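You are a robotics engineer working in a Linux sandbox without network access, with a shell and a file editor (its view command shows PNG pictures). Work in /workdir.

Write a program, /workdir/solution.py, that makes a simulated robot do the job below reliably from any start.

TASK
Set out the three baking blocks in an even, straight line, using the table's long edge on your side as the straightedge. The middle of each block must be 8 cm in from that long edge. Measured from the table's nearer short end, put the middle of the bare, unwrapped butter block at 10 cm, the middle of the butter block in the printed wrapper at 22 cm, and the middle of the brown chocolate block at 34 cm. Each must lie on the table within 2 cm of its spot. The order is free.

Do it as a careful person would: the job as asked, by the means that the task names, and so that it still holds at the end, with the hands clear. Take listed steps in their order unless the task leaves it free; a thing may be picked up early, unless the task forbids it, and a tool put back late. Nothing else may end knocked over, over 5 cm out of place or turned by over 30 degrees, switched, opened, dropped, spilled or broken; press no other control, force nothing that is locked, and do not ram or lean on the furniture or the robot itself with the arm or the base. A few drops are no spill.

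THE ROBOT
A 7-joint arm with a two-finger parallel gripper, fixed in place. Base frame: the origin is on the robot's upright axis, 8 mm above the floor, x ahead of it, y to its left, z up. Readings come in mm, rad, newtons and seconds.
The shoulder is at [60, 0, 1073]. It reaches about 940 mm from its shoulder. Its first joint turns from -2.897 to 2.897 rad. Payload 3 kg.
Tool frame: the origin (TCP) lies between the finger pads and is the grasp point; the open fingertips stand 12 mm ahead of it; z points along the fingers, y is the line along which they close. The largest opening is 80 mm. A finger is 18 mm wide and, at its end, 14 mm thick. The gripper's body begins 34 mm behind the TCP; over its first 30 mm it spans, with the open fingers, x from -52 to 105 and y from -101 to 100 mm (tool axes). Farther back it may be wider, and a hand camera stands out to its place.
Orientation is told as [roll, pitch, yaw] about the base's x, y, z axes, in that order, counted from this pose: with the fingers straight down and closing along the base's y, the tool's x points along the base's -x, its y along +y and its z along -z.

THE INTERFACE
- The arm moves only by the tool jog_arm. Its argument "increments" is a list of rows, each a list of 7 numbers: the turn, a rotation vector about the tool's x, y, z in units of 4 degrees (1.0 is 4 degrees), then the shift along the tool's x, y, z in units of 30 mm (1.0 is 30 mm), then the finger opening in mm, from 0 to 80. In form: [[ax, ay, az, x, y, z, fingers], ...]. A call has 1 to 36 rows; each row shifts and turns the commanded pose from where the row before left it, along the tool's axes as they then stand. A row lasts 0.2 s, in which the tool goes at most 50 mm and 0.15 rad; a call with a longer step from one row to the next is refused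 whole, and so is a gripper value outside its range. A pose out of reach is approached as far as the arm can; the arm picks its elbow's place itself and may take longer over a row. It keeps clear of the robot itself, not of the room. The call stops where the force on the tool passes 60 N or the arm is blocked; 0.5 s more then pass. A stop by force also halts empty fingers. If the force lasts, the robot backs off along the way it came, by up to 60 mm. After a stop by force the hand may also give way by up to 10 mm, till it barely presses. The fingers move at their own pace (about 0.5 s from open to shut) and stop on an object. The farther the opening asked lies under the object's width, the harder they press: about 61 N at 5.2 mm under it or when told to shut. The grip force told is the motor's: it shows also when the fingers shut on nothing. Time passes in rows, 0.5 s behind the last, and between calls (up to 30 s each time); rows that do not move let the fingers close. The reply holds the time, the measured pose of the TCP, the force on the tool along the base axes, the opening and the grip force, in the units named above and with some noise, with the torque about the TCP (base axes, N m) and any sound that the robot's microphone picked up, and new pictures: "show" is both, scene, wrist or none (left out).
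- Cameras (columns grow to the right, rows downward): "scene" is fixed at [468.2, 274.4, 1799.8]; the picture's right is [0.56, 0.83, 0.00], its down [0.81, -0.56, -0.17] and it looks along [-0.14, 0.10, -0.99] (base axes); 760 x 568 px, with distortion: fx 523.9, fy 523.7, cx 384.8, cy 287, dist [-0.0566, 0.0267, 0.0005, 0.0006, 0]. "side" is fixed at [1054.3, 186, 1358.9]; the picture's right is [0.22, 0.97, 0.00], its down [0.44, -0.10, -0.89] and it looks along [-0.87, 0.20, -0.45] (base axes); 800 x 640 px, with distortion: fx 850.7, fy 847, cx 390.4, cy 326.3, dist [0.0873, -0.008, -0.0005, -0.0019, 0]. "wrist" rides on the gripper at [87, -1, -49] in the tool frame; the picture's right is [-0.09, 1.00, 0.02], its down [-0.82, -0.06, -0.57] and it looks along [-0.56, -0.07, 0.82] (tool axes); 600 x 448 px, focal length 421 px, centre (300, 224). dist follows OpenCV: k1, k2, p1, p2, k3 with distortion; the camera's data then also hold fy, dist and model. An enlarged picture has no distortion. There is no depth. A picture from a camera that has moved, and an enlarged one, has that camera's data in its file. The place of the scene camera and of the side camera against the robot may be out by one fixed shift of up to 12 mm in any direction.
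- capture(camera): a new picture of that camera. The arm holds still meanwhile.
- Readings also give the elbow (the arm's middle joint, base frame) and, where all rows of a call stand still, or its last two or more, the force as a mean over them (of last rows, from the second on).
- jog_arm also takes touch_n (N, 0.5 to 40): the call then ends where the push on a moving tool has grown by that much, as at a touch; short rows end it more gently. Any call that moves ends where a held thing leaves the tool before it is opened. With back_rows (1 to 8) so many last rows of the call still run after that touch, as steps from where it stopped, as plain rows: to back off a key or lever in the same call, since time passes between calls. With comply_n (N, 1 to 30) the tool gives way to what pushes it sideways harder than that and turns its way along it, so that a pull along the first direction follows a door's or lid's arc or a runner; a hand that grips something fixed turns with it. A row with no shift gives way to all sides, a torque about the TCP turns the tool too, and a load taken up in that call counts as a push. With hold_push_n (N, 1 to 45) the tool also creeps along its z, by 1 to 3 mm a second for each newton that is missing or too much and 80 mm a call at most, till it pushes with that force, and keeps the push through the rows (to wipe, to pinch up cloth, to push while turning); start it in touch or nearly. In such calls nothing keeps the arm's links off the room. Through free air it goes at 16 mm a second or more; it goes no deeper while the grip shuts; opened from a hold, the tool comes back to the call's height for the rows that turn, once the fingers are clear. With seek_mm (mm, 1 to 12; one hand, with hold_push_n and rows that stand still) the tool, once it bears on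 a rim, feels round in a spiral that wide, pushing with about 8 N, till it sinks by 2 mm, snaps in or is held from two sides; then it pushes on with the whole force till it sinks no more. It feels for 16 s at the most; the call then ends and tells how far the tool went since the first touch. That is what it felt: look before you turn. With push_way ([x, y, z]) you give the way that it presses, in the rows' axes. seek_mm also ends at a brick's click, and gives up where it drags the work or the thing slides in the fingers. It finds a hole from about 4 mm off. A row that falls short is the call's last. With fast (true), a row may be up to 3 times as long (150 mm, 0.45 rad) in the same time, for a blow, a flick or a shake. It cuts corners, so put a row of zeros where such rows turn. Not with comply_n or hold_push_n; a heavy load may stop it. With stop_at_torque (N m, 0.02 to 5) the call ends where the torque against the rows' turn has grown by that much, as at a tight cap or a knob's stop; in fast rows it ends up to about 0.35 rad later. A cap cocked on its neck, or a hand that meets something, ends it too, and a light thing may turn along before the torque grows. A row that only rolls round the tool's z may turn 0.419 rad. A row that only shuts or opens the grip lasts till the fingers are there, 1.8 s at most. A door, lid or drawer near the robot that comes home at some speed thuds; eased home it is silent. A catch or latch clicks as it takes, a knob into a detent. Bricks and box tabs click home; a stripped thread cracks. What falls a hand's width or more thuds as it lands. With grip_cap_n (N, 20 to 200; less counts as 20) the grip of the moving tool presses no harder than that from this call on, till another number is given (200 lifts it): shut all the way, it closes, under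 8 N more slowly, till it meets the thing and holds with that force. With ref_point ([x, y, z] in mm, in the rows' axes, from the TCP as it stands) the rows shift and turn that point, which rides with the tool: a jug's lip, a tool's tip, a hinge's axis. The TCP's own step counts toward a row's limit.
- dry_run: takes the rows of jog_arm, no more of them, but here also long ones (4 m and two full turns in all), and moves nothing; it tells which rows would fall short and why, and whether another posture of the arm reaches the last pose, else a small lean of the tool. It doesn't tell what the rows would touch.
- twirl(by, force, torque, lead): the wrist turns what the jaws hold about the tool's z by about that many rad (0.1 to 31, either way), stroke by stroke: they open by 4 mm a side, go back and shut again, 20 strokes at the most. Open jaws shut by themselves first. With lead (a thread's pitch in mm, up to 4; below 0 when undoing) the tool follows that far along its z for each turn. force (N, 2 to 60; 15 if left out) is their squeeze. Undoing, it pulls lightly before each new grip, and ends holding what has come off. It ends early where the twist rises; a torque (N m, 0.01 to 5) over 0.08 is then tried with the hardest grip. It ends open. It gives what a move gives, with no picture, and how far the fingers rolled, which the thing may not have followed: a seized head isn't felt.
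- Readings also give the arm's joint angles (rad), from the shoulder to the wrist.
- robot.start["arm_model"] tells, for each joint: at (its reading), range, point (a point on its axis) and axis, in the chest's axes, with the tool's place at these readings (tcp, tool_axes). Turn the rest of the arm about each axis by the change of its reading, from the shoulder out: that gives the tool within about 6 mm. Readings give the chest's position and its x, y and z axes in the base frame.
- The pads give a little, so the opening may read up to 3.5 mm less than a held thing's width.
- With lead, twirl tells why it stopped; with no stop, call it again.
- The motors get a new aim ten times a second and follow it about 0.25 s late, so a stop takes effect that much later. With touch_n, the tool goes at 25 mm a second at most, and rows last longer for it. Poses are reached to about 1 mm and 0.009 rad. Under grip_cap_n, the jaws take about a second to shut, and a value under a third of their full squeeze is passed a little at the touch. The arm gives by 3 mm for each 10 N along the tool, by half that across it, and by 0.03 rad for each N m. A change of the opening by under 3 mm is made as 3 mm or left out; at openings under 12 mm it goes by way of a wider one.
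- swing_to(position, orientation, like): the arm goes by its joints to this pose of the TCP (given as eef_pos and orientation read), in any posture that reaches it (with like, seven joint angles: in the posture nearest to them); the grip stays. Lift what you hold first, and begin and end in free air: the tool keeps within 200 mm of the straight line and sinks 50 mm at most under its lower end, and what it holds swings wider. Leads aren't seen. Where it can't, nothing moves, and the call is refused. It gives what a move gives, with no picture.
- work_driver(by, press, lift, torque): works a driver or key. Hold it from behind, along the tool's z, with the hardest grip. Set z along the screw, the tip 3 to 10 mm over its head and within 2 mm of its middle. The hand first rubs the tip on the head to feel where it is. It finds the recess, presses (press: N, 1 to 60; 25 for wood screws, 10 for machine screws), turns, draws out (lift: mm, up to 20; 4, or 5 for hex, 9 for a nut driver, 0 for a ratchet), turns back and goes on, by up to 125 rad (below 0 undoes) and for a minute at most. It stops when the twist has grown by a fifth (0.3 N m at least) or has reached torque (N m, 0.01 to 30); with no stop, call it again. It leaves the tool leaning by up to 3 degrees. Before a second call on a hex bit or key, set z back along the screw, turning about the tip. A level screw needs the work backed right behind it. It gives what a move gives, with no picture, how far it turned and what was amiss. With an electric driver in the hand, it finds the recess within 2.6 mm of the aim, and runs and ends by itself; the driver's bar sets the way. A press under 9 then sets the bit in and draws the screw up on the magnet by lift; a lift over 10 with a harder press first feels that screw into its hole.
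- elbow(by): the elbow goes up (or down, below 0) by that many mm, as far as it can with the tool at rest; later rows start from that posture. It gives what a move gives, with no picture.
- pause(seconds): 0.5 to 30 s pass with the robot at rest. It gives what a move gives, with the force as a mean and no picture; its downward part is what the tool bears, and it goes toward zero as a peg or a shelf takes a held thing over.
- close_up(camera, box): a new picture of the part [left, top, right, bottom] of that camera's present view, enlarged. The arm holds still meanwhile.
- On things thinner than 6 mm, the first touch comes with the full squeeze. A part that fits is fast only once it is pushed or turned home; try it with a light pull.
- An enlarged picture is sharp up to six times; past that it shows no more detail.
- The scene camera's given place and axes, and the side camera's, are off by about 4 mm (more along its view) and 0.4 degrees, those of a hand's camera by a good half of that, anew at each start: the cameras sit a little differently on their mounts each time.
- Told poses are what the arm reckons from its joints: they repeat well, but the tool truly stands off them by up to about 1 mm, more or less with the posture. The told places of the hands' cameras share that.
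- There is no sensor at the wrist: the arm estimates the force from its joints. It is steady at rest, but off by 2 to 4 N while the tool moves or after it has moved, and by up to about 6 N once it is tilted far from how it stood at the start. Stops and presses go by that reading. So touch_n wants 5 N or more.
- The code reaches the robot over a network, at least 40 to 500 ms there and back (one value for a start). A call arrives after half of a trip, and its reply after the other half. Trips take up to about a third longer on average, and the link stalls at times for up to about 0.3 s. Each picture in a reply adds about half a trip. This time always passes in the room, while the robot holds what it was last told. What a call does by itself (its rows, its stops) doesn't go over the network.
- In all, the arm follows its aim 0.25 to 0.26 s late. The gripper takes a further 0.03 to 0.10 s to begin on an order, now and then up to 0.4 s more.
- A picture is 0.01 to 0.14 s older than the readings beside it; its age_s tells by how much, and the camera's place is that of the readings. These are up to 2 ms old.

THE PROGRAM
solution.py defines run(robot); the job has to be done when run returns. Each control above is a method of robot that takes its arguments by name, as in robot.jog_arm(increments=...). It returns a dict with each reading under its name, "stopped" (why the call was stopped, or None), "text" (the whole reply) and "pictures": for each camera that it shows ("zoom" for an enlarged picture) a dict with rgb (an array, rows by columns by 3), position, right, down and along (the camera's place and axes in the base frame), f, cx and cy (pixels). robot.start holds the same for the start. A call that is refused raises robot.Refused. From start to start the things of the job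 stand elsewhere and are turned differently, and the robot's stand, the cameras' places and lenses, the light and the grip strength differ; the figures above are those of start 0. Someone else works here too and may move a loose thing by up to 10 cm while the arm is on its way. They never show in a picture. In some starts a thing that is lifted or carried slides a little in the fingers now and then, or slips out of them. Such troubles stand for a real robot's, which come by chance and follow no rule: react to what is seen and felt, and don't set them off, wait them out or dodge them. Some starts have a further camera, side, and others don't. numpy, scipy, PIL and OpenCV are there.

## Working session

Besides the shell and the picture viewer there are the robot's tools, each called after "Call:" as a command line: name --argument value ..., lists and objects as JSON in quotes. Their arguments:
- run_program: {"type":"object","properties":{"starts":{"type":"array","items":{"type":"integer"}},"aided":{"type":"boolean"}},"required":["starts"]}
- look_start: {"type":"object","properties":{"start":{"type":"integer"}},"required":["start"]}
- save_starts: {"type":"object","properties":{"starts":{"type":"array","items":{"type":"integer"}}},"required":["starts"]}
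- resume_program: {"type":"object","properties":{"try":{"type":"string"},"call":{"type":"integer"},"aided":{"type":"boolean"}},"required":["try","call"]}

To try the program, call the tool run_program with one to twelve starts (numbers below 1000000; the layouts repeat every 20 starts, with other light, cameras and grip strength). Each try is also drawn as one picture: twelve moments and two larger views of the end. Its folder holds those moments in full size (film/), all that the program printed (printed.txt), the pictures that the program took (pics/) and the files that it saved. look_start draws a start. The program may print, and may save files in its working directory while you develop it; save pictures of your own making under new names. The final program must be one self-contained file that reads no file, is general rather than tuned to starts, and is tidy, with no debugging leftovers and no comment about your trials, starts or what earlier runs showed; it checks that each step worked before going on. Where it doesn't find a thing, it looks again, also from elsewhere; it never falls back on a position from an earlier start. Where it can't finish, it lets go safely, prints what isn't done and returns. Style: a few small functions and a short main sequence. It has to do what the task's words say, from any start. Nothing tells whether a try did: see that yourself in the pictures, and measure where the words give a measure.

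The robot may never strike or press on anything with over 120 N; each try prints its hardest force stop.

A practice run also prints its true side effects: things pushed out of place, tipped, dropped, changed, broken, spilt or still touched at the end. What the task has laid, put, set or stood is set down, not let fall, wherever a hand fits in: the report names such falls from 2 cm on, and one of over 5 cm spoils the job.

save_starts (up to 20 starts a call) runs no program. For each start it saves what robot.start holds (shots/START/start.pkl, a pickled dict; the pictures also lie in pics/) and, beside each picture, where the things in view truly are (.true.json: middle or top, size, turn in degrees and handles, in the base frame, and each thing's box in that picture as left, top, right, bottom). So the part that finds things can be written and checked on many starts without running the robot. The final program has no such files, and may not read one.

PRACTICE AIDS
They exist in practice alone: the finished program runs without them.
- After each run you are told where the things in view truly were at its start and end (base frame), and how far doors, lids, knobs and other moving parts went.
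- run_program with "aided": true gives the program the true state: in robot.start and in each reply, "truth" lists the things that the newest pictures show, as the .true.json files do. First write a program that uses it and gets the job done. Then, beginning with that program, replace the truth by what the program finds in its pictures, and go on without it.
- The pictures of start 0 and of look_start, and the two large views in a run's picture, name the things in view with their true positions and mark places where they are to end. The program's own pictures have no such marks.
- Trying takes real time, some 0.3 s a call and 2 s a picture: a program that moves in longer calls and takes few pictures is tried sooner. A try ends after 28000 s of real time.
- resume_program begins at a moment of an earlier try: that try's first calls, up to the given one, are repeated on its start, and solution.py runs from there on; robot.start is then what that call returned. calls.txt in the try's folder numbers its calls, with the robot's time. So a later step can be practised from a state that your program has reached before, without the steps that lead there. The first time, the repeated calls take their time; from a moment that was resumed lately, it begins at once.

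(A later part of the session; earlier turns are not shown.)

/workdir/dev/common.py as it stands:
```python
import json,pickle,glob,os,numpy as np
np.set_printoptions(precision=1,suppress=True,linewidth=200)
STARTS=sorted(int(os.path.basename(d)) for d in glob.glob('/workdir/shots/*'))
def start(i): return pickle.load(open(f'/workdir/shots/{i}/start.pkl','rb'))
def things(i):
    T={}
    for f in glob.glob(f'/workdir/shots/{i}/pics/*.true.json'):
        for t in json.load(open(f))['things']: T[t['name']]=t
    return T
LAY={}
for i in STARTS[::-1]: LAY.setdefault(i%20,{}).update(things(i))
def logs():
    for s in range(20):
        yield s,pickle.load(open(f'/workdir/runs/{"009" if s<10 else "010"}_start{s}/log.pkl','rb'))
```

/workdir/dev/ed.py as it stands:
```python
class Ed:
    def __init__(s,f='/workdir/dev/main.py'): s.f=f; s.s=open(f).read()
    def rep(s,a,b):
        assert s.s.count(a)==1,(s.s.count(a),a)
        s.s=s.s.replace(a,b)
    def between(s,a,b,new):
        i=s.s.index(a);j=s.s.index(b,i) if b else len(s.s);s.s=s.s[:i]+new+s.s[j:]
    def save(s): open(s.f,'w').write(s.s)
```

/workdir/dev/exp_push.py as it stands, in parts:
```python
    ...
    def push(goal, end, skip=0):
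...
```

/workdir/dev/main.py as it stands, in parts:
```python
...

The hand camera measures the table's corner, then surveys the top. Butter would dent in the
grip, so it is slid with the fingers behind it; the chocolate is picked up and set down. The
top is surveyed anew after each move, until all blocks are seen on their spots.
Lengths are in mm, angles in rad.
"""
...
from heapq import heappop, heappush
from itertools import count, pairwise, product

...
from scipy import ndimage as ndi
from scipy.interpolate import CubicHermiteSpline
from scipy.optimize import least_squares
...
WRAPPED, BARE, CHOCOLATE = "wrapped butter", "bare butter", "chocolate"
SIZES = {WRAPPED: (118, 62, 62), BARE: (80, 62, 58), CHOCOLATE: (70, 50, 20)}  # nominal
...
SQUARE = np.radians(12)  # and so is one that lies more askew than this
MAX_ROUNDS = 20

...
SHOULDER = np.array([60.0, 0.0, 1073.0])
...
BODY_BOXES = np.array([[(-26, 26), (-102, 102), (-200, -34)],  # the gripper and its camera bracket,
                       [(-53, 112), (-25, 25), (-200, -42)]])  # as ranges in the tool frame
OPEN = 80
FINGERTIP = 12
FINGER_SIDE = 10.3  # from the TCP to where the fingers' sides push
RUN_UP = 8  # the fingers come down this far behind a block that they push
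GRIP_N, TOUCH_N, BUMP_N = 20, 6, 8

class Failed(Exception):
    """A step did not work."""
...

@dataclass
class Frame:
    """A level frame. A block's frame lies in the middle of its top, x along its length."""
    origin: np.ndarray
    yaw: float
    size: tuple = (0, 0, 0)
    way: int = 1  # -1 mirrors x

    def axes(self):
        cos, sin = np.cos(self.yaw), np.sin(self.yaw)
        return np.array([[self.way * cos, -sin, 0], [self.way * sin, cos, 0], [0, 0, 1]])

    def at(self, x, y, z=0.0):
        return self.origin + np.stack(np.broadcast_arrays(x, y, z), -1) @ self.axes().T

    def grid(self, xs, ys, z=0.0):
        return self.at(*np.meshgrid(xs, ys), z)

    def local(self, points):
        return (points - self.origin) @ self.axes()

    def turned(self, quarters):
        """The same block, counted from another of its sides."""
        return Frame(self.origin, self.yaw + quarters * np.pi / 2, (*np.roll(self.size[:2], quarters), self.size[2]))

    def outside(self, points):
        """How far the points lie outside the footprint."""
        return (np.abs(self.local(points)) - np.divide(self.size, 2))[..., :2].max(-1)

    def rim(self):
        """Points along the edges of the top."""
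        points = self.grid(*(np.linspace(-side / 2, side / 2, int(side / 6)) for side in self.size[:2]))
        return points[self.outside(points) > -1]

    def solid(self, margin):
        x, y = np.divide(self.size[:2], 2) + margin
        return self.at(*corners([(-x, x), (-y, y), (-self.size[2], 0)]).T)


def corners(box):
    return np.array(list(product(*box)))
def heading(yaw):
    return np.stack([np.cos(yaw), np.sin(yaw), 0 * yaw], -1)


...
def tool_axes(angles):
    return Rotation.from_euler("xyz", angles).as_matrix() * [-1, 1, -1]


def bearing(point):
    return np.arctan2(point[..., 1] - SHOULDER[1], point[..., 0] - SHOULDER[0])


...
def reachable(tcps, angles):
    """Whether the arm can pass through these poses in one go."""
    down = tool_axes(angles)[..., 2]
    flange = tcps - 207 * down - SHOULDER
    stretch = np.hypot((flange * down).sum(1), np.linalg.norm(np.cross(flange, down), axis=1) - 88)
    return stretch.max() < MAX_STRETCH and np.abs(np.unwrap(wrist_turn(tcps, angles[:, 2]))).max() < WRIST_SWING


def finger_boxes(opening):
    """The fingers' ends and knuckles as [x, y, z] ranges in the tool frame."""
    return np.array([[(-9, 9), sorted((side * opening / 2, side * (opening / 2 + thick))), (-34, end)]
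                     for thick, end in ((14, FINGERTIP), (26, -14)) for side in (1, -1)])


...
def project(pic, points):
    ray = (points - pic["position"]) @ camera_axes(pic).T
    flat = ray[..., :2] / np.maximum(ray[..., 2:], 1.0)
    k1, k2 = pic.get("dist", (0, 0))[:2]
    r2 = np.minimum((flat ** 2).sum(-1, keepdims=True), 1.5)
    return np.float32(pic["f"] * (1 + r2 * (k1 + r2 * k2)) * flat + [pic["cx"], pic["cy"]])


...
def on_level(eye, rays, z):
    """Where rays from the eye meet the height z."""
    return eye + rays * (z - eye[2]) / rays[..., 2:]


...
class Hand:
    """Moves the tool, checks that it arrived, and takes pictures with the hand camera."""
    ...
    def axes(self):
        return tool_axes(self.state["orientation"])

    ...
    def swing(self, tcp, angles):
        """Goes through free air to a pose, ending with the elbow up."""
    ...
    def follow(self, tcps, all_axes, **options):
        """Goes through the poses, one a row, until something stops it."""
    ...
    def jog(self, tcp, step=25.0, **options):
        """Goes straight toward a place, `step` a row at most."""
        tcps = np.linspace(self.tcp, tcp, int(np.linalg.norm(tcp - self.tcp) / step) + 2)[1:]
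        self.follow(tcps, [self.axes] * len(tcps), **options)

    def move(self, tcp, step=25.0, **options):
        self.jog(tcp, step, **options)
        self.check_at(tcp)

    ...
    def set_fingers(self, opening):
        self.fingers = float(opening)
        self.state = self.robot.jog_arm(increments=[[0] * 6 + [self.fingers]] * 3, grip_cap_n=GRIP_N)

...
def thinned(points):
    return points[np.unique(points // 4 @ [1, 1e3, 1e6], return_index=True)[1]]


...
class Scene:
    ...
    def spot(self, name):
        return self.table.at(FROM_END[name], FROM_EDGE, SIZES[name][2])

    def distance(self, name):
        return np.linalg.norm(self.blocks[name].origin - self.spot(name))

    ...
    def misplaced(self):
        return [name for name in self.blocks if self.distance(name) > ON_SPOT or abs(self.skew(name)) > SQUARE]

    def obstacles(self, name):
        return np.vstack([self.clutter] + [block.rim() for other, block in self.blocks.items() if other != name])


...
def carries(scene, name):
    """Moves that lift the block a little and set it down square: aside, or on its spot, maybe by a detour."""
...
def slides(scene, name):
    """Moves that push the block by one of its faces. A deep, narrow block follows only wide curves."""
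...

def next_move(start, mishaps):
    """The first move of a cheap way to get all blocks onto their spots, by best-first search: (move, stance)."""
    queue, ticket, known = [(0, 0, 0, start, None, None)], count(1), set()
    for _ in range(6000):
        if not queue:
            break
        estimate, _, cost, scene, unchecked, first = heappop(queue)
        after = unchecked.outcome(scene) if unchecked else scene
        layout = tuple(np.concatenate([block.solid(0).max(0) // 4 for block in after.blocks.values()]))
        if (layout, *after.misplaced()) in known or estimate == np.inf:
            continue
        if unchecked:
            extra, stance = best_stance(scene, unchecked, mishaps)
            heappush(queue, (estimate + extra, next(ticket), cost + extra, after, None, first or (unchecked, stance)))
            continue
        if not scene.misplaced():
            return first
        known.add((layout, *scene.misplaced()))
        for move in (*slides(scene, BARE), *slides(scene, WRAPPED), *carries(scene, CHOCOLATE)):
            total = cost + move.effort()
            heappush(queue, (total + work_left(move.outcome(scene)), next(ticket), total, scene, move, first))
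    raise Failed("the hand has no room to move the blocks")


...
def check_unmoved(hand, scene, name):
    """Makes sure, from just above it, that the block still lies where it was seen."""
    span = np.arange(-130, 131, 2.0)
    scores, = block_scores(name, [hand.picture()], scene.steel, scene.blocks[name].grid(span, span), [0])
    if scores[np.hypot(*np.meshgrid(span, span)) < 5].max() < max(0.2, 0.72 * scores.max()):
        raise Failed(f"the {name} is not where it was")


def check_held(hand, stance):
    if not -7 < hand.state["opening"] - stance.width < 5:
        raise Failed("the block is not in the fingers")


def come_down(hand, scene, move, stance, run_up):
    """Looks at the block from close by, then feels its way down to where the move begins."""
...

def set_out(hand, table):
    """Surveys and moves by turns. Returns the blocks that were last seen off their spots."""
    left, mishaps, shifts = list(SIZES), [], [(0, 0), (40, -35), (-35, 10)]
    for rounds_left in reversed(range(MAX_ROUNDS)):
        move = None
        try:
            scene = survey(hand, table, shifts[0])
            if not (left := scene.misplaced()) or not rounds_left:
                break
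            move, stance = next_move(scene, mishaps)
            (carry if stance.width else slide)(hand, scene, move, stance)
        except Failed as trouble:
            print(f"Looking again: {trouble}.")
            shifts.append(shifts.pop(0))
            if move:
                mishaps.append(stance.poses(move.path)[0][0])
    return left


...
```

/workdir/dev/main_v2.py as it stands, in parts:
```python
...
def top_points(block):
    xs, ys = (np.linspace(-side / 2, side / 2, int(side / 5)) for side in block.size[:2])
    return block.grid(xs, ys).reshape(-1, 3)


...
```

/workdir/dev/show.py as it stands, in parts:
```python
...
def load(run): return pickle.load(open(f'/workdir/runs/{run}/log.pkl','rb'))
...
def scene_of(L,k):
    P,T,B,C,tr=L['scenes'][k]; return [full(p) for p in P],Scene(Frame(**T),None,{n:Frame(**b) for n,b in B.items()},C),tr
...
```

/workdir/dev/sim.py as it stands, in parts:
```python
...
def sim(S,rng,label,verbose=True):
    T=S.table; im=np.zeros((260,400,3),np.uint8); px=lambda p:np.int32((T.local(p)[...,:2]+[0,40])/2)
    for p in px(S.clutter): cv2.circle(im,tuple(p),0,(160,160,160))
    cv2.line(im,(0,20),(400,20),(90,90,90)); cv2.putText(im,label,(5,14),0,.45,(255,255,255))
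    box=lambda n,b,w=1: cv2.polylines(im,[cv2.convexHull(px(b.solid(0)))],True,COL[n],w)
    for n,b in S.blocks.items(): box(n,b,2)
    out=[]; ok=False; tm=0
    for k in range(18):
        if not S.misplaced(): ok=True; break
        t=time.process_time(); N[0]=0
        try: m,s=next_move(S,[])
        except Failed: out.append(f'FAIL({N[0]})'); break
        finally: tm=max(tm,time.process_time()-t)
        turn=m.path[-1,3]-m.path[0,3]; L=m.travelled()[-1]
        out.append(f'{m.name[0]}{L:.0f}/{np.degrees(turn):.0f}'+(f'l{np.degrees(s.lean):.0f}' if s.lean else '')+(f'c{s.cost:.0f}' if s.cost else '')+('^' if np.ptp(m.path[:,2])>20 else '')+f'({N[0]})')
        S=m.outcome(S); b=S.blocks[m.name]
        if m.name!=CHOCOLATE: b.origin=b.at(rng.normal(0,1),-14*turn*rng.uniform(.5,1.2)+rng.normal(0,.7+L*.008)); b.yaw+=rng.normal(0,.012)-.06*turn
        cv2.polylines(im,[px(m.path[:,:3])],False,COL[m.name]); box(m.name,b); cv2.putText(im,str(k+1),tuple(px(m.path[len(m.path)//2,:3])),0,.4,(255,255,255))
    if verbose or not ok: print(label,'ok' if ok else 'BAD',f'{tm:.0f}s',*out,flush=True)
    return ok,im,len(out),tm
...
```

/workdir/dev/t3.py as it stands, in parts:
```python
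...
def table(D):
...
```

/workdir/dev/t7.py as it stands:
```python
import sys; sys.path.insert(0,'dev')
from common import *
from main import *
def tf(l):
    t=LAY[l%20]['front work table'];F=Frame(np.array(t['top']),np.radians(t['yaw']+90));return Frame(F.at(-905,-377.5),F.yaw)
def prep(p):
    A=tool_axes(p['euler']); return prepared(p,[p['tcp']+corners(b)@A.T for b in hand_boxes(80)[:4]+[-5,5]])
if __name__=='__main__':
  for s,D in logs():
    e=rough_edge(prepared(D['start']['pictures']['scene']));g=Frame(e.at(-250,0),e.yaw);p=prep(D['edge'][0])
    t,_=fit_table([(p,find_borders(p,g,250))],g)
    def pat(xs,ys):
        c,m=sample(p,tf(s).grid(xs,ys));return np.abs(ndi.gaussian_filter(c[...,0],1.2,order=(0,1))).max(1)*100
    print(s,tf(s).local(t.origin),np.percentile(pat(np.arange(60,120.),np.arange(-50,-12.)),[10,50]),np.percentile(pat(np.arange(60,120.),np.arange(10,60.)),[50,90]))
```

```bash
cd /workdir && python3 - <<'E'
import sys,glob; sys.path.insert(0,'dev')
from show import *
for r in sorted(glob.glob('runs/02[34]_*')+glob.glob('runs/01[45]_*')):
    C=load(r[5:])['calls']; out=[]
    for n,kw,x in C:
        if n=='jog_arm' and kw['increments'][-1][6]==0 and len(kw['increments'])==3 and 'grip_cap_n' in kw: out.append((x['opening'],x['finger_force']))
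    print(r,out[:5])
C=load('024_start4')['calls']
print([x['text'] for n,kw,x in C if n=='jog_arm' and kw['increments'][-1][6]==0][0])
E
```

```text
runs/014_start0 [(59.0, 16.8), (49.4, 17.7), (60.6, 16.3)]
runs/015_start1 [(59.1, 17.2), (49.8, 16.3), (56.4, 15.6), (54.3, 16.6), (54.3, 17.5)]
runs/015_start10 []
runs/015_start11 [(52.3, 13.1), (49.6, 14.3), (48.1, 15.0)]
runs/015_start13 [(58.4, 18.5), (49.5, 18.8), (61.4, 17.6)]
runs/015_start17 []
runs/015_start19 [(57.8, 15.9), (49.5, 16.1), (58.0, 14.1)]
runs/015_start2 [(58.7, 14.7), (50.0, 15.3)]
runs/015_start3 [(59.9, 16.8), (49.6, 17.8), (57.0, 15.8)]
runs/015_start7 [(59.9, 17.3), (49.6, 15.9), (57.8, 14.9)]
runs/015_start9 [(57.8, 16.4), (49.3, 18.9), (57.1, 15.8)]
runs/023_start0 [(49.4, 17.7)]
runs/023_start1 [(49.5, 17.1)]
runs/023_start2 [(49.7, 16.4)]
runs/023_start3 [(49.6, 18.4)]
runs/024_start10 [(49.2, 18.0)]
runs/024_start11 [(48.9, 16.6)]
runs/024_start4 [(43.0, 14.8), (39.8, 21.5), (38.4, 16.4), (37.6, 17.3), (37.3, 16.9)]
runs/024_start5 [(49.4, 15.8)]
runs/024_start6 [(63.1, 13.8)]
runs/024_start7 [(49.6, 16.1)]
runs/024_start8 [(49.3, 17.1)]
runs/024_start9 [(49.3, 16.6)]
time: 254.4
eef_pos: [416.4, 681.6, 902.7]
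orientation: [0.0, -0.002, -2.234]
ft_force: [0.3, -0.4, 0.0]
mean force: [-0.03, -0.53, 0.12]
ft_torque: [0.0, 0.15, 0.37]
opening: 43.0
finger_force: 14.8
joint angles: [1.026, 0.911, 0.101, 1.11, -0.089, 1.126, -2.922]
elbow: [208.0, 260.8, 1202.0]
joints allow a turn about the tool's z of: [5.236, -0.873]
chest position: [-0.1, 0.0, 1073.1]
chest axes: [[1.0, 0.0, 0.0], [0.0, 1.0, 0.0], [0.0, 0.0, 1.0]]
```

```bash
cd /workdir && python3 - <<'E'
import sys,glob; sys.path.insert(0,'dev')
from show import *
L=load('024_start4'); K=[l for l in L['looks'] if l[0]==CHOCOLATE]
ims=[l[1]['rgb'][...,::-1] for l in (K[0],K[1],K[3])]
for l in K[:4]: print(l[4][CHOCOLATE])
L=load('024_start6'); ims.append(L['looks'][-1][1]['rgb'][...,::-1]); P,S,tr=scene_of(L,-1); print(tr[CHOCOLATE])
for p in P[4],P[6]:
    ims.append(cv2.remap(np.ascontiguousarray(p['rgb'][...,::-1]),project(p,Frame(S.blocks[CHOCOLATE].origin,S.table.yaw).grid(np.arange(-300,300)/3,np.arange(-224,224)/3)),None,cv2.INTER_CUBIC))
cv2.imwrite('dev/a.png',np.vstack([np.hstack(ims[:3]),np.hstack(ims[3:])]))
E
```

```text
{'name': 'chocolate block', 'centre': [415.0, 680.0, 896.0], 'size': [70.0, 50.0, 20.0], 'yaw': -128.0, 'tilt': 0, 'foot_top_z': [886.0, 906.0]}
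{'name': 'chocolate block', 'centre': [414.0, 680.0, 896.0], 'size': [70.0, 50.0, 20.0], 'yaw': -128.0, 'tilt': 0, 'foot_top_z': [886.0, 906.0]}
{'name': 'chocolate block', 'centre': [419.0, 677.0, 896.0], 'size': [70.0, 50.0, 20.0], 'yaw': -127.0, 'tilt': 0, 'foot_top_z': [886.0, 906.0]}
{'name': 'chocolate block', 'centre': [424.0, 673.0, 896.0], 'size': [70.0, 50.0, 20.0], 'yaw': -128.0, 'tilt': 0, 'foot_top_z': [886.0, 906.0]}
{'name': 'chocolate block', 'centre': [432.0, 370.0, 893.0], 'size': [70.0, 50.0, 20.0], 'yaw': -130.0, 'tilt': 0, 'foot_top_z': [883.0, 903.0]}
```

View /workdir/dev/a.png

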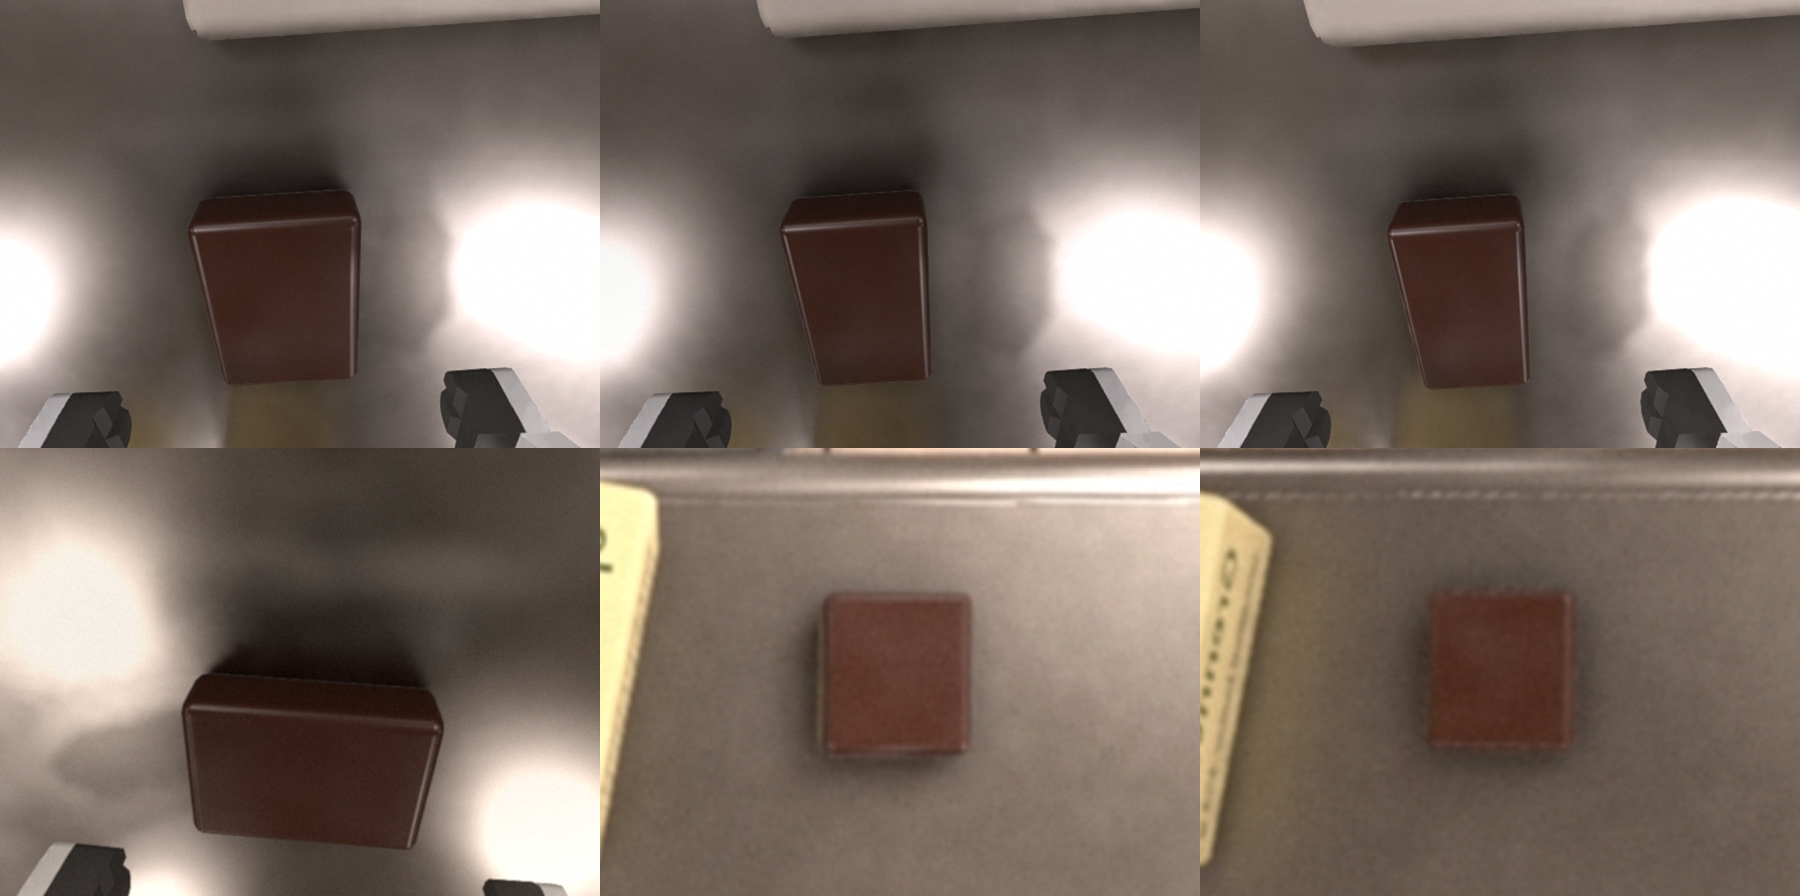

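```bash
cd /workdir && cp dev/main.py dev/main_v3.py && python3 - <<'E'
import sys; sys.path.insert(0,'dev')
from ed import Ed
e=Ed()
e.between("The hand camera measures","Lengths are","""The hand camera measures the table's corner, then surveys the top. The blocks are soft and would
dent in the grip, so they are slid with the fingers. The top is surveyed anew after each push,
until all blocks are seen on their spots.
""")
e.rep('import count, pairwise, product','import count, product')
e.rep('GRIP_N, TOUCH_N, BUMP_N = 20, 6, 8','TOUCH_N, BUMP_N = 6, 12')
e.rep(', grip_cap_n=GRIP_N)',')')
e.rep('MAX_ROUNDS = 20','MAX_ROUNDS = 30')
e.between('    def rim(self','    def solid','''    def top_points(self):
        return self.grid(*(np.linspace(-side / 2, side / 2, int(side / 7)) for side in self.size[:2])).reshape(-1, 3)

''')
e.rep('''        return np.vstack([self.clutter] + [block.rim() for other, block in self.blocks.items() if other != name])''','''        return np.vstack([self.clutter] + [self.blocks[other].top_points() for other in self.blocks if other != name])''')
e.between('@dataclass\nclass Stance','def next_move','''@dataclass
class Stance:
    """How the hand stands at a block that it pushes along the block's x."""
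    yaw: float
    lean: float  # about the line along which the fingers close; it lengthens the reach
    tcp: tuple  # in the block's frame
    opening: float
    cost: float

    def poses(self, path):
        """The TCP's places and angles while the block follows the path."""
        return (path[:, :3] + Rotation.from_euler("z", path[:, 3:]).apply(self.tcp),
                np.stack(np.broadcast_arrays(0, self.lean, path[:, 3] + self.yaw), -1))


@dataclass
class Push:
    name: str
    size: tuple  # of the block, with x the way that it is pushed
    path: np.ndarray  # rows of x, y, z and yaw of the block's frame
    stances: list

    def travelled(self):
        return np.r_[0, np.linalg.norm(np.diff(self.path[:, :2], axis=0), axis=1).cumsum()]

    def effort(self):
        return 100 + 0.1 * self.travelled()[-1] + 30 * np.ptp(self.path[:, 3])

    def outcome(self, scene):
        return replace(scene, blocks={**scene.blocks, self.name: Frame(self.path[-1, :3], self.path[-1, 3], self.size)})


def spread(size):
    """The opening with which both fingers bear on the block's rear face."""
    return min(size[1] - 36, 66)


@cache
def stances(size, pad_at=None):
    """Stances, the plainest first, that push with both fingers' sides, or with one pad so far off the middle."""
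    found = []
    for way, lean, bite in product((1, -1), np.radians([0, 10, 20, 29, 37, 45]), (35, 25, 15, 9)):
        depth, cost = bite - FINGERTIP * np.cos(lean) - 9 * np.sin(lean), 40 * lean + min(size[2] - 5, 35) - bite
        behind = size[0] / 2 + FINGER_SIDE / np.cos(lean) + depth * np.tan(lean)
        if bite > size[2] - 5:
            continue
        if pad_at is None:
            found.append(Stance(np.arccos(way), way * lean, (-behind, 0, -depth), spread(size), cost))
        else:
            found.append(Stance(np.arcsin(way), lean, ((OPEN - size[0]) / 2, pad_at, -depth), OPEN, cost + 30))
    return sorted(found, key=lambda stance: stance.cost)


def bend(block, turn, radius, length):
    """The path that turns along an arc and goes on straight."""
    steps = np.linspace(0, length, int(length / 5) + 2)
    yaws = block.yaw + np.clip(turn, -steps / radius, steps / radius)
    return np.c_[block.origin + cumulative_trapezoid(heading(yaws), steps, axis=0, initial=0), yaws]


def paths(block, turn, spot):
    """Paths with this turn: some way on, abreast of the spot, past it, and right onto it if the block can follow."""
    radius = 0.3 * (block.size[0] ** 2 + block.size[1] ** 2) / (spread(block.size) / 2 + 14)
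    bent = bend(block, turn, radius, arc := abs(turn) * radius)[-1]
    abreast = arc + (spot - bent[:3]) @ heading(bent[3])
    yield from (bend(block, turn, radius, length) for length in (45, max(110, arc), abreast, abreast + 45) if length > 2)
    chord = np.linalg.norm(spot - block.origin)
    spline = CubicHermiteSpline([0, 1], [block.origin, spot], chord * heading(block.yaw + np.array([0, turn])))
    parts = np.linspace(0, 1, int(chord / 5) + 4)
    yaws = np.unwrap(np.arctan2(*spline(parts, 1).T[1::-1]))
    if (radius * np.abs(np.diff(yaws)) < np.linalg.norm(np.diff(spline(parts), axis=0), axis=1)).all():
        yield np.c_[spline(parts), yaws]


def pushes(scene, name):
    """Pushes on each face that leave the block as it lies or square it; for a far one also nudges with one pad."""
    skew = scene.skew(name)
    turns = [-skew, np.copysign(np.pi / 2, skew) - skew, 0 if abs(skew) > 0.1 else -np.copysign(np.pi / 2, skew) - skew]
    for block in map(scene.blocks[name].turned, range(4)):
        for turn in turns:
            yield from (Push(name, block.size, path, stances(block.size)) for path in paths(block, turn, scene.spot(name)))
        if np.linalg.norm(block.origin - SHOULDER) > 780 and block.size[0] < OPEN - 2 * RUN_UP:
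            for pad_at, length in product((-22, -12, 12, 22), (45, 90)):
                radius = (block.size[0] ** 2 + block.size[1] ** 2) / abs(4 * pad_at)
                path = bend(block, -np.copysign(np.pi, pad_at), radius, length)
                yield Push(name, block.size, path, stances(block.size, pad_at))


def block_crowding(scene, push, passing):
    """The cost of the block's passing near things; infinite if it may drift into them or to the table's edge."""
    drift = 0.06 * push.travelled() - 2
    inside = scene.table.local(push.path[:, :3])[:, :2].min(1)
    room = Frame(np.zeros(3), 0, push.size).outside(passing).min(1, initial=np.inf) - drift.clip(max=10)
    if room.min() < 0 or (inside < (inside[0] + drift).clip(max=55)).any():
        return np.inf
    return 3 * max(12 - room.min(), 0)


def hand_crowding(stance, parts, points):
    """The cost of parts of the hand passing near points in the block's frame; infinite if they may meet."""
    points = (points - stance.tcp) @ tool_axes((0, stance.lean, stance.yaw))
    low, high = np.moveaxis(parts, -1, 0)[:, :, None]
    room = np.linalg.norm(np.maximum(low - points, points - high).clip(0), axis=-1).min(1, initial=np.inf)
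    return np.inf if room.min() < 2 else (np.maximum(9 - room, 0) ** 2).sum()


def best_stance(scene, push, mishaps):
    """The stance that suits the push best, away from places where the hand failed before: (cost, stance)."""
    points = scene.obstacles(push.name)
    points = points[KDTree(push.path[:, :2]).query(points[:, :2])[0] < 190]
    passing = (points - push.path[:, None, :3]) @ Rotation.from_euler("z", push.path[:, 3:]).as_matrix()
    base, best = block_crowding(scene, push, passing), (np.inf, None)
    if base == np.inf:
        return best
    points = np.vstack([*passing, passing[0] + [RUN_UP, 0, 0]])
    points = thinned(points[(points[:, 2] > -44) & (np.hypot(*points.T[:2]) < 190)])
    with_top = np.vstack([points, Frame(np.zeros(3), 0, push.size).top_points()])
    for stance in push.stances:
        if base + stance.cost >= best[0]:
            break
        tcps, angles = stance.poses(push.path)
        if reachable(tcps, angles):
            repeats = sum(np.linalg.norm(tcps[0] - place) < 10 for place in mishaps)
            crowding = (hand_crowding(stance, finger_boxes(stance.opening), points)
                        + hand_crowding(stance, BODY_BOXES, with_top))
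            best = min(best, (base + stance.cost + crowding + 60 * repeats, stance), key=lambda option: option[0])
    return best


def work_left(scene):
    return 170 * len(scene.misplaced()) + sum(0.5 * scene.distance(name) + 100 * abs(scene.skew(name)) for name in SIZES)


''')
e.rep('''        for move in (*slides(scene, BARE), *slides(scene, WRAPPED), *carries(scene, CHOCOLATE)):''','''        for move in (push for name in SIZES for push in pushes(scene, name)):''')
e.between('def check_held','def set_out','''def come_down(hand, scene, push, stance):
    """Looks at the block from close by, then feels its way down to just short of where the push begins."""
    (tcp,), (angles,) = stance.poses(push.path[:1])
    top, down, around = push.path[0, :3], tool_axes(angles)[:, 2], scene.obstacles(push.name)
    start = tcp - RUN_UP * heading(push.path[0, 3])
    clear = around[np.linalg.norm(around - top, axis=1) < 150, 2].max(initial=top[2] + 15) + 25
    hand.swing(on_level(top, down, clear + 130) - 40 * heading(bearing(top)), angles)
    hand.move(on_level(top, down, clear + 50))
    hand.move(on_level(top, down, clear), touch_n=BUMP_N)
    check_unmoved(hand, scene, push.name)
    hand.set_fingers(stance.opening)
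    hand.move(on_level(start, down, clear), touch_n=BUMP_N)
    hand.move(start, step=3, touch_n=TOUCH_N)


def draw_clear(hand):
    hand.jog(hand.tcp - 70 * hand.axes[:, 2], step=15)
    hand.jog(hand.tcp + [0, 0, 90] - 40 * heading(bearing(hand.tcp)))
    hand.set_fingers(OPEN)


def slide(hand, scene, push, stance):
    """Pushes a block along its path; the hand ends clear whatever happens."""
    tcps, angles = stance.poses(push.path)
    try:
        come_down(hand, scene, push, stance)
        hand.follow(tcps, tool_axes(angles), touch_n=BUMP_N)
        stopped = hand.state["stopped"]
        hand.jog(hand.tcp - 5 * heading(hand.state["orientation"][2] - stance.yaw))
    finally:
        draw_clear(hand)
    if stopped:
        raise Failed(f"the push on the {push.name} met resistance")


''')
e.rep('(carry if stance.width else slide)(','slide(')
e.save()
from t7 import *
for l in range(20):
    print(l,[int(np.linalg.norm(np.subtract(things(i)['chocolate block']['centre'],SHOULDER)[:2])) for i in STARTS if i%20==l and 'chocolate block' in things(i)],end='; ')
E
sed -i "s/if m.name!=CHOCOLATE: b.origin/b.origin/; s/('^' if np.ptp(m.path\[:,2\])>20 else '')/('P' if s.opening==80 else '')/" dev/sim.py; timeout 560 python3 dev/sim.py
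```

```text
0 [695, 695, 696, 696, 695]; 1 [748, 748, 748, 748, 748]; 2 [839, 839, 839, 839, 839]; 3 [761, 761, 761, 761, 761]; 4 [767, 767, 767, 767, 767]; 5 [769, 769, 769, 769, 769]; 6 [798, 798, 798, 797, 797]; 7 [679, 679, 679, 679, 679]; 8 [719, 719, 719, 719, 719]; 9 [875, 875, 875, 875, 875]; 10 [704, 704, 704, 704, 704]; 11 [794, 794, 794, 794, 794]; 12 [707, 707, 707, 707, 707]; 13 [729, 729, 729, 729, 729]; 14 [649, 649, 649, 649, 649]; 15 [818, 818, 818, 818, 818]; 16 [753, 753, 753, 753, 753]; 17 [723, 723, 723, 723, 723]; 18 [811, 811, 811, 811, 811]; 19 [814, 813, 813, 814, 813]; Traceback (most recent call last):
  File "/workdir/dev/sim.py", line 32, in <module>
    sheet([sim(S,np.random.default_rng(0),r)[1] for r,S in SC.items()])
           ~~~^^^^^^^^^^^^^^^^^^^^^^^^^^^^^^
  File "/workdir/dev/sim.py", line 19, in sim
    try: m,s=next_move(S,[])
             ~~~~~~~~~^^^^^^
  File "/workdir/dev/main.py", line 675, in next_move
    for move in (push for name in SIZES for push in pushes(scene, name)):
                ^^^^^^^^^^^^^^^^^^^^^^^^^^^^^^^^^^^^^^^^^^^^^^^^^^^^^^^^
  File "/workdir/dev/main.py", line 675, in <genexpr>
    for move in (push for name in SIZES for push in pushes(scene, name)):
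                                                    ~~~~~~^^^^^^^^^^^^^
  File "/workdir/dev/main.py", line 604, in pushes
    yield from (Push(name, block.size, path, stances(block.size)) for path in paths(block, turn, scene.spot(name)))
  File "/workdir/dev/main.py", line 604, in <genexpr>
    yield from (Push(name, block.size, path, stances(block.size)) for path in paths(block, turn, scene.spot(name)))
                                                                              ~~~~~^^^^^^^^^^^^^^^^^^^^^^^^^^^^^^^
  File "/workdir/dev/main.py", line 587, in paths
    bent = bend(block, turn, radius, arc := abs(turn) * radius)[-1]
           ~~~~^^^^^^^^^^^^^^^^^^^^^^^^^^^^^^^^^^^^^^^^^^^^^^^^
  File "/workdir/dev/main.py", line 581, in bend
    return np.c_[block.origin + cumulative_trapezoid(heading(yaws), steps, axis=0, initial=0), yaws]
                                ^^^^^^^^^^^^^^^^^^^^
NameError: name 'cumulative_trapezoid' is not defined
```

View /workdir/dev/a.png

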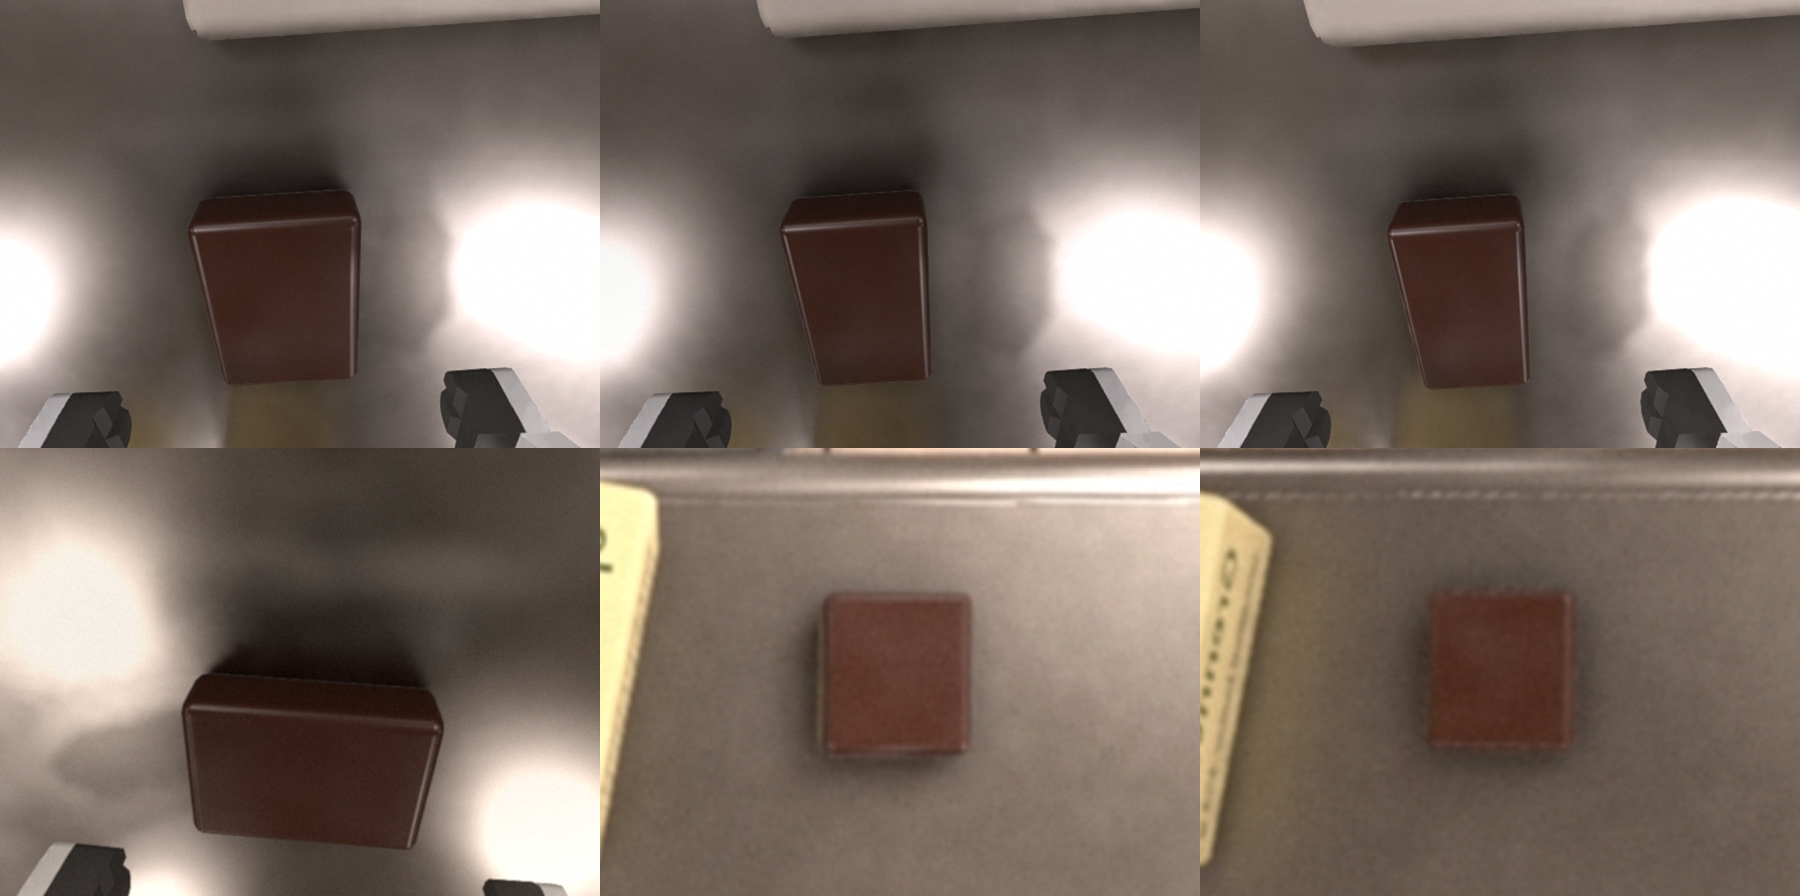

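```bash
cd /workdir && sed -i 's/^from scipy.interpolate import/from scipy.integrate import cumulative_trapezoid\n&/' dev/main.py && python3 - <<'E'
import sys; sys.path.insert(0,'dev')
from show import *
old=pickle.load(open('dev/scenes.pkl','rb'))
SC={f'L{i}':scene_of(load(f'02{3 if i<4 else 4}_start{i}'),0)[1] for i in range(12)}
SC.update({f'L{i}':old[f'015_start{i}'] for i in (13,17,19)})
pickle.dump(SC,open('dev/scenes.pkl','wb'))
E
timeout 560 python3 dev/sim.py
```

```text
L0 ok 2s b200/30(245) w327/0(243) c45/-0l20c14(221) c110/-0(31) c175/0(3) c23/-1(1)
L1 ok 1s b370/17(80) w332/0(79) c272/0(36) c162/-0(3) c42/1(1)
L2 ok 2s b438/-71l10c17(196) w382/-0(228) b15/-4(168) c277/90l-29c26(127) c191/0(4) c24/5(1)
L3 ok 0s b347/-52c20(10) w317/0(10) b11/-3(9) c254/-91(7) c38/-5(1)
L4 ok 1s b387/34(93) w420/1(89) c150/1(46) c183/0l10c7(3) c42/1(1)
L5 ok 3s b386/-19(229) w323/0(249) c267/0(198) c241/-90l-10c13(22) c79/-5(1)
L6 ok 0s b304/-16(17) c372/-90l-20c14(16) c30/-6(7) w284/0(3) w112/1(1)
L7 ok 1s b309/39(171) c137/0(180) w12/-6c10(92) w45/13(68) w321/0c10(7) w105/-7(1)
L8 ok 3s b438/38(182) w469/-2(295) b10/2(311) c45/0l20c20(199) c232/1(34) c168/-1(3) c43/-0(1)
L9 ok 3s b344/-52l10c7(427) w231/0(631) b11/-3(490) c90/-33l29c50P(247) c295/0l-29c20(40) c104/31(2) c41/2(1)
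L10 ok 1s b435/53(76) w440/0(69) w12/-1(49) b11/3(40) c182/0(38) c168/-1(3) c43/-0(1)
L11 ok 0s b435/16(19) w361/0(18) c252/-91l-10c7(18) c96/-5(1)
L13 ok 0s b284/-15(28) c269/-90(27) c29/-6(9) w348/0(4) w105/1(1)
L17 ok 1s b363/-57(53) w401/0(55) b12/-4(31) c182/-89l-29c26(27) c48/-5(1)
L19 ok 9s b357/65(887) w409/0(884) b47/4(965) c45/-24l-29c26(397) c237/0(43) c125/22l-10c7(5) c40/1(1)
```

View /workdir/dev/a.png

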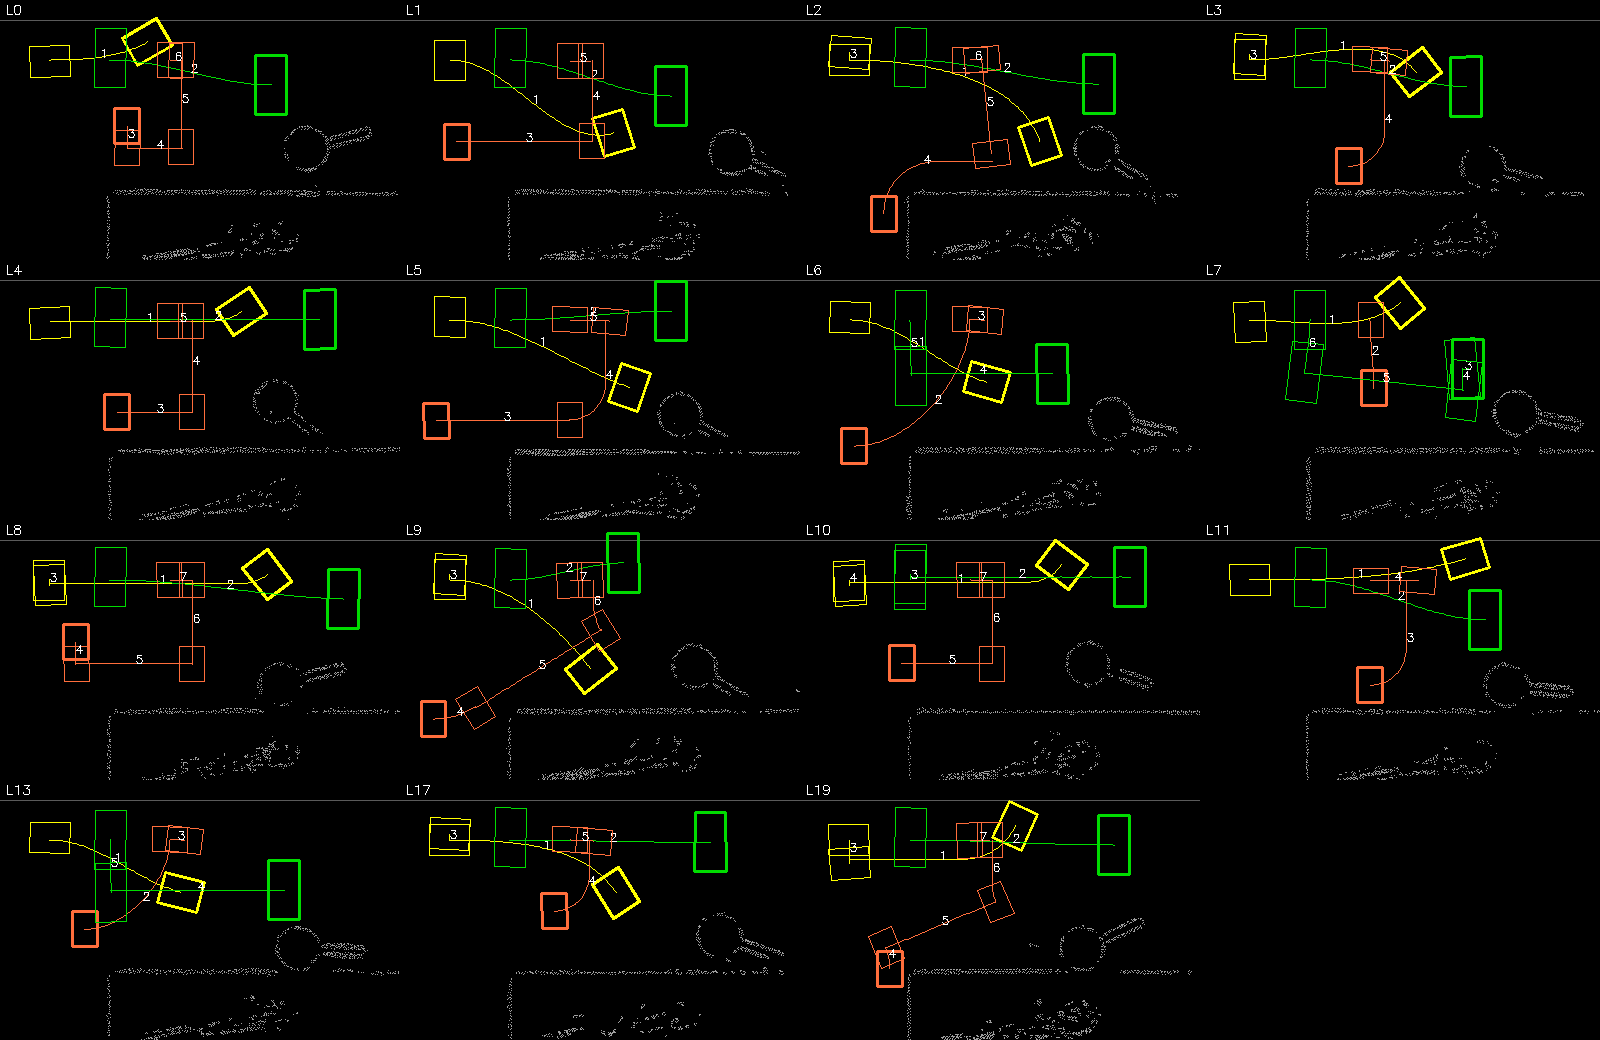

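```bash
cd /workdir && cat > dev/exp_hand.py <<'E'

def run(robot):
    import pickle
    hand = Hand(robot); out = []
    cam = robot.start['pictures']['side']; p = np.array([520., 300, 1230])
    v = p - cam['position']; a = np.arctan2(v[1], v[0]); el = np.arctan2(v[2] + 40, np.hypot(*v[:2]))
    for ang in ((-el, 0, a + np.pi / 2), (el, 0, a - np.pi / 2), (0, -el, a)):
        try: hand.swing(p, ang)
        except Failed as e: print(e); continue
        c = project(cam, p + [0, 0, 55])
        z = robot.close_up(camera='side', box=[int(c[0] - 200), max(int(c[1] - 130), 0), int(c[0] + 200), int(c[1] + 130)])['pictures']['zoom']
        out.append((z, hand.tcp, hand.axes))
    pickle.dump(out, open('hand.pkl', 'wb'))
E
cat dev/main.py dev/exp_hand.py > solution.py
```

```text
(no output)
```

Call:
run_program --starts '[0]' --aided true

```text
start 0: the program ran to its end; ended at 18 s after 6 calls; force stops 0; side effects: none; picture: runs/025_start0/film.png
truly, at the start (base frame, mm): opened butter block middle [384.0, 411.0, 911.0], turned 103.0 degrees; butter block middle [616.0, 286.0, 913.0], turned -137.0 degrees; chocolate block middle [481.0, 554.0, 892.0], turned -137.0 degrees
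truly, at the end (base frame, mm): opened butter block middle [384.0, 411.0, 911.0], turned 103.0 degrees; butter block middle [616.0, 286.0, 913.0], turned -137.0 degrees; chocolate block middle [481.0, 554.0, 892.0], turned -137.0 degrees; steel measuring cup middle [778.0, 280.0, 912.0], turned -62.0 degrees
```

```bash
cd /workdir && cat > dev/t18.py <<'E'
import sys; sys.path.insert(0,'dev')
from show import *
ims=[]
for z,tcp,A in pickle.load(open('runs/025_start0/hand.pkl','rb')):
    k=0 if abs(z['along']@A[:,1])>.7 else 1
    a,zz=np.meshgrid(np.arange(-130,130,1/3),np.arange(-140,25,1/3))
    im=cv2.remap(np.ascontiguousarray(z['rgb'][...,::-1]),project(z,tcp+a[...,None]*A[:,k]+zz[...,None]*A[:,2]),None,cv2.INTER_CUBIC); im=(255*(im/255)**.6).astype(np.uint8)
    for b in [*BODY_BOXES,*finger_boxes(80)]: cv2.rectangle(im,(int((b[k,0]+130)*3),int((b[2,0]+140)*3)),(int((b[k,1]+130)*3),int((b[2,1]+140)*3)),(255,0,255))
    ims.append(im)
ims+=[ims[0]*0]*(4-len(ims))
cv2.imwrite('dev/a.png',np.vstack([np.hstack(ims[:2]),np.hstack(ims[2:])]))
E
python3 dev/t18.py
```

```text
(no output)
```

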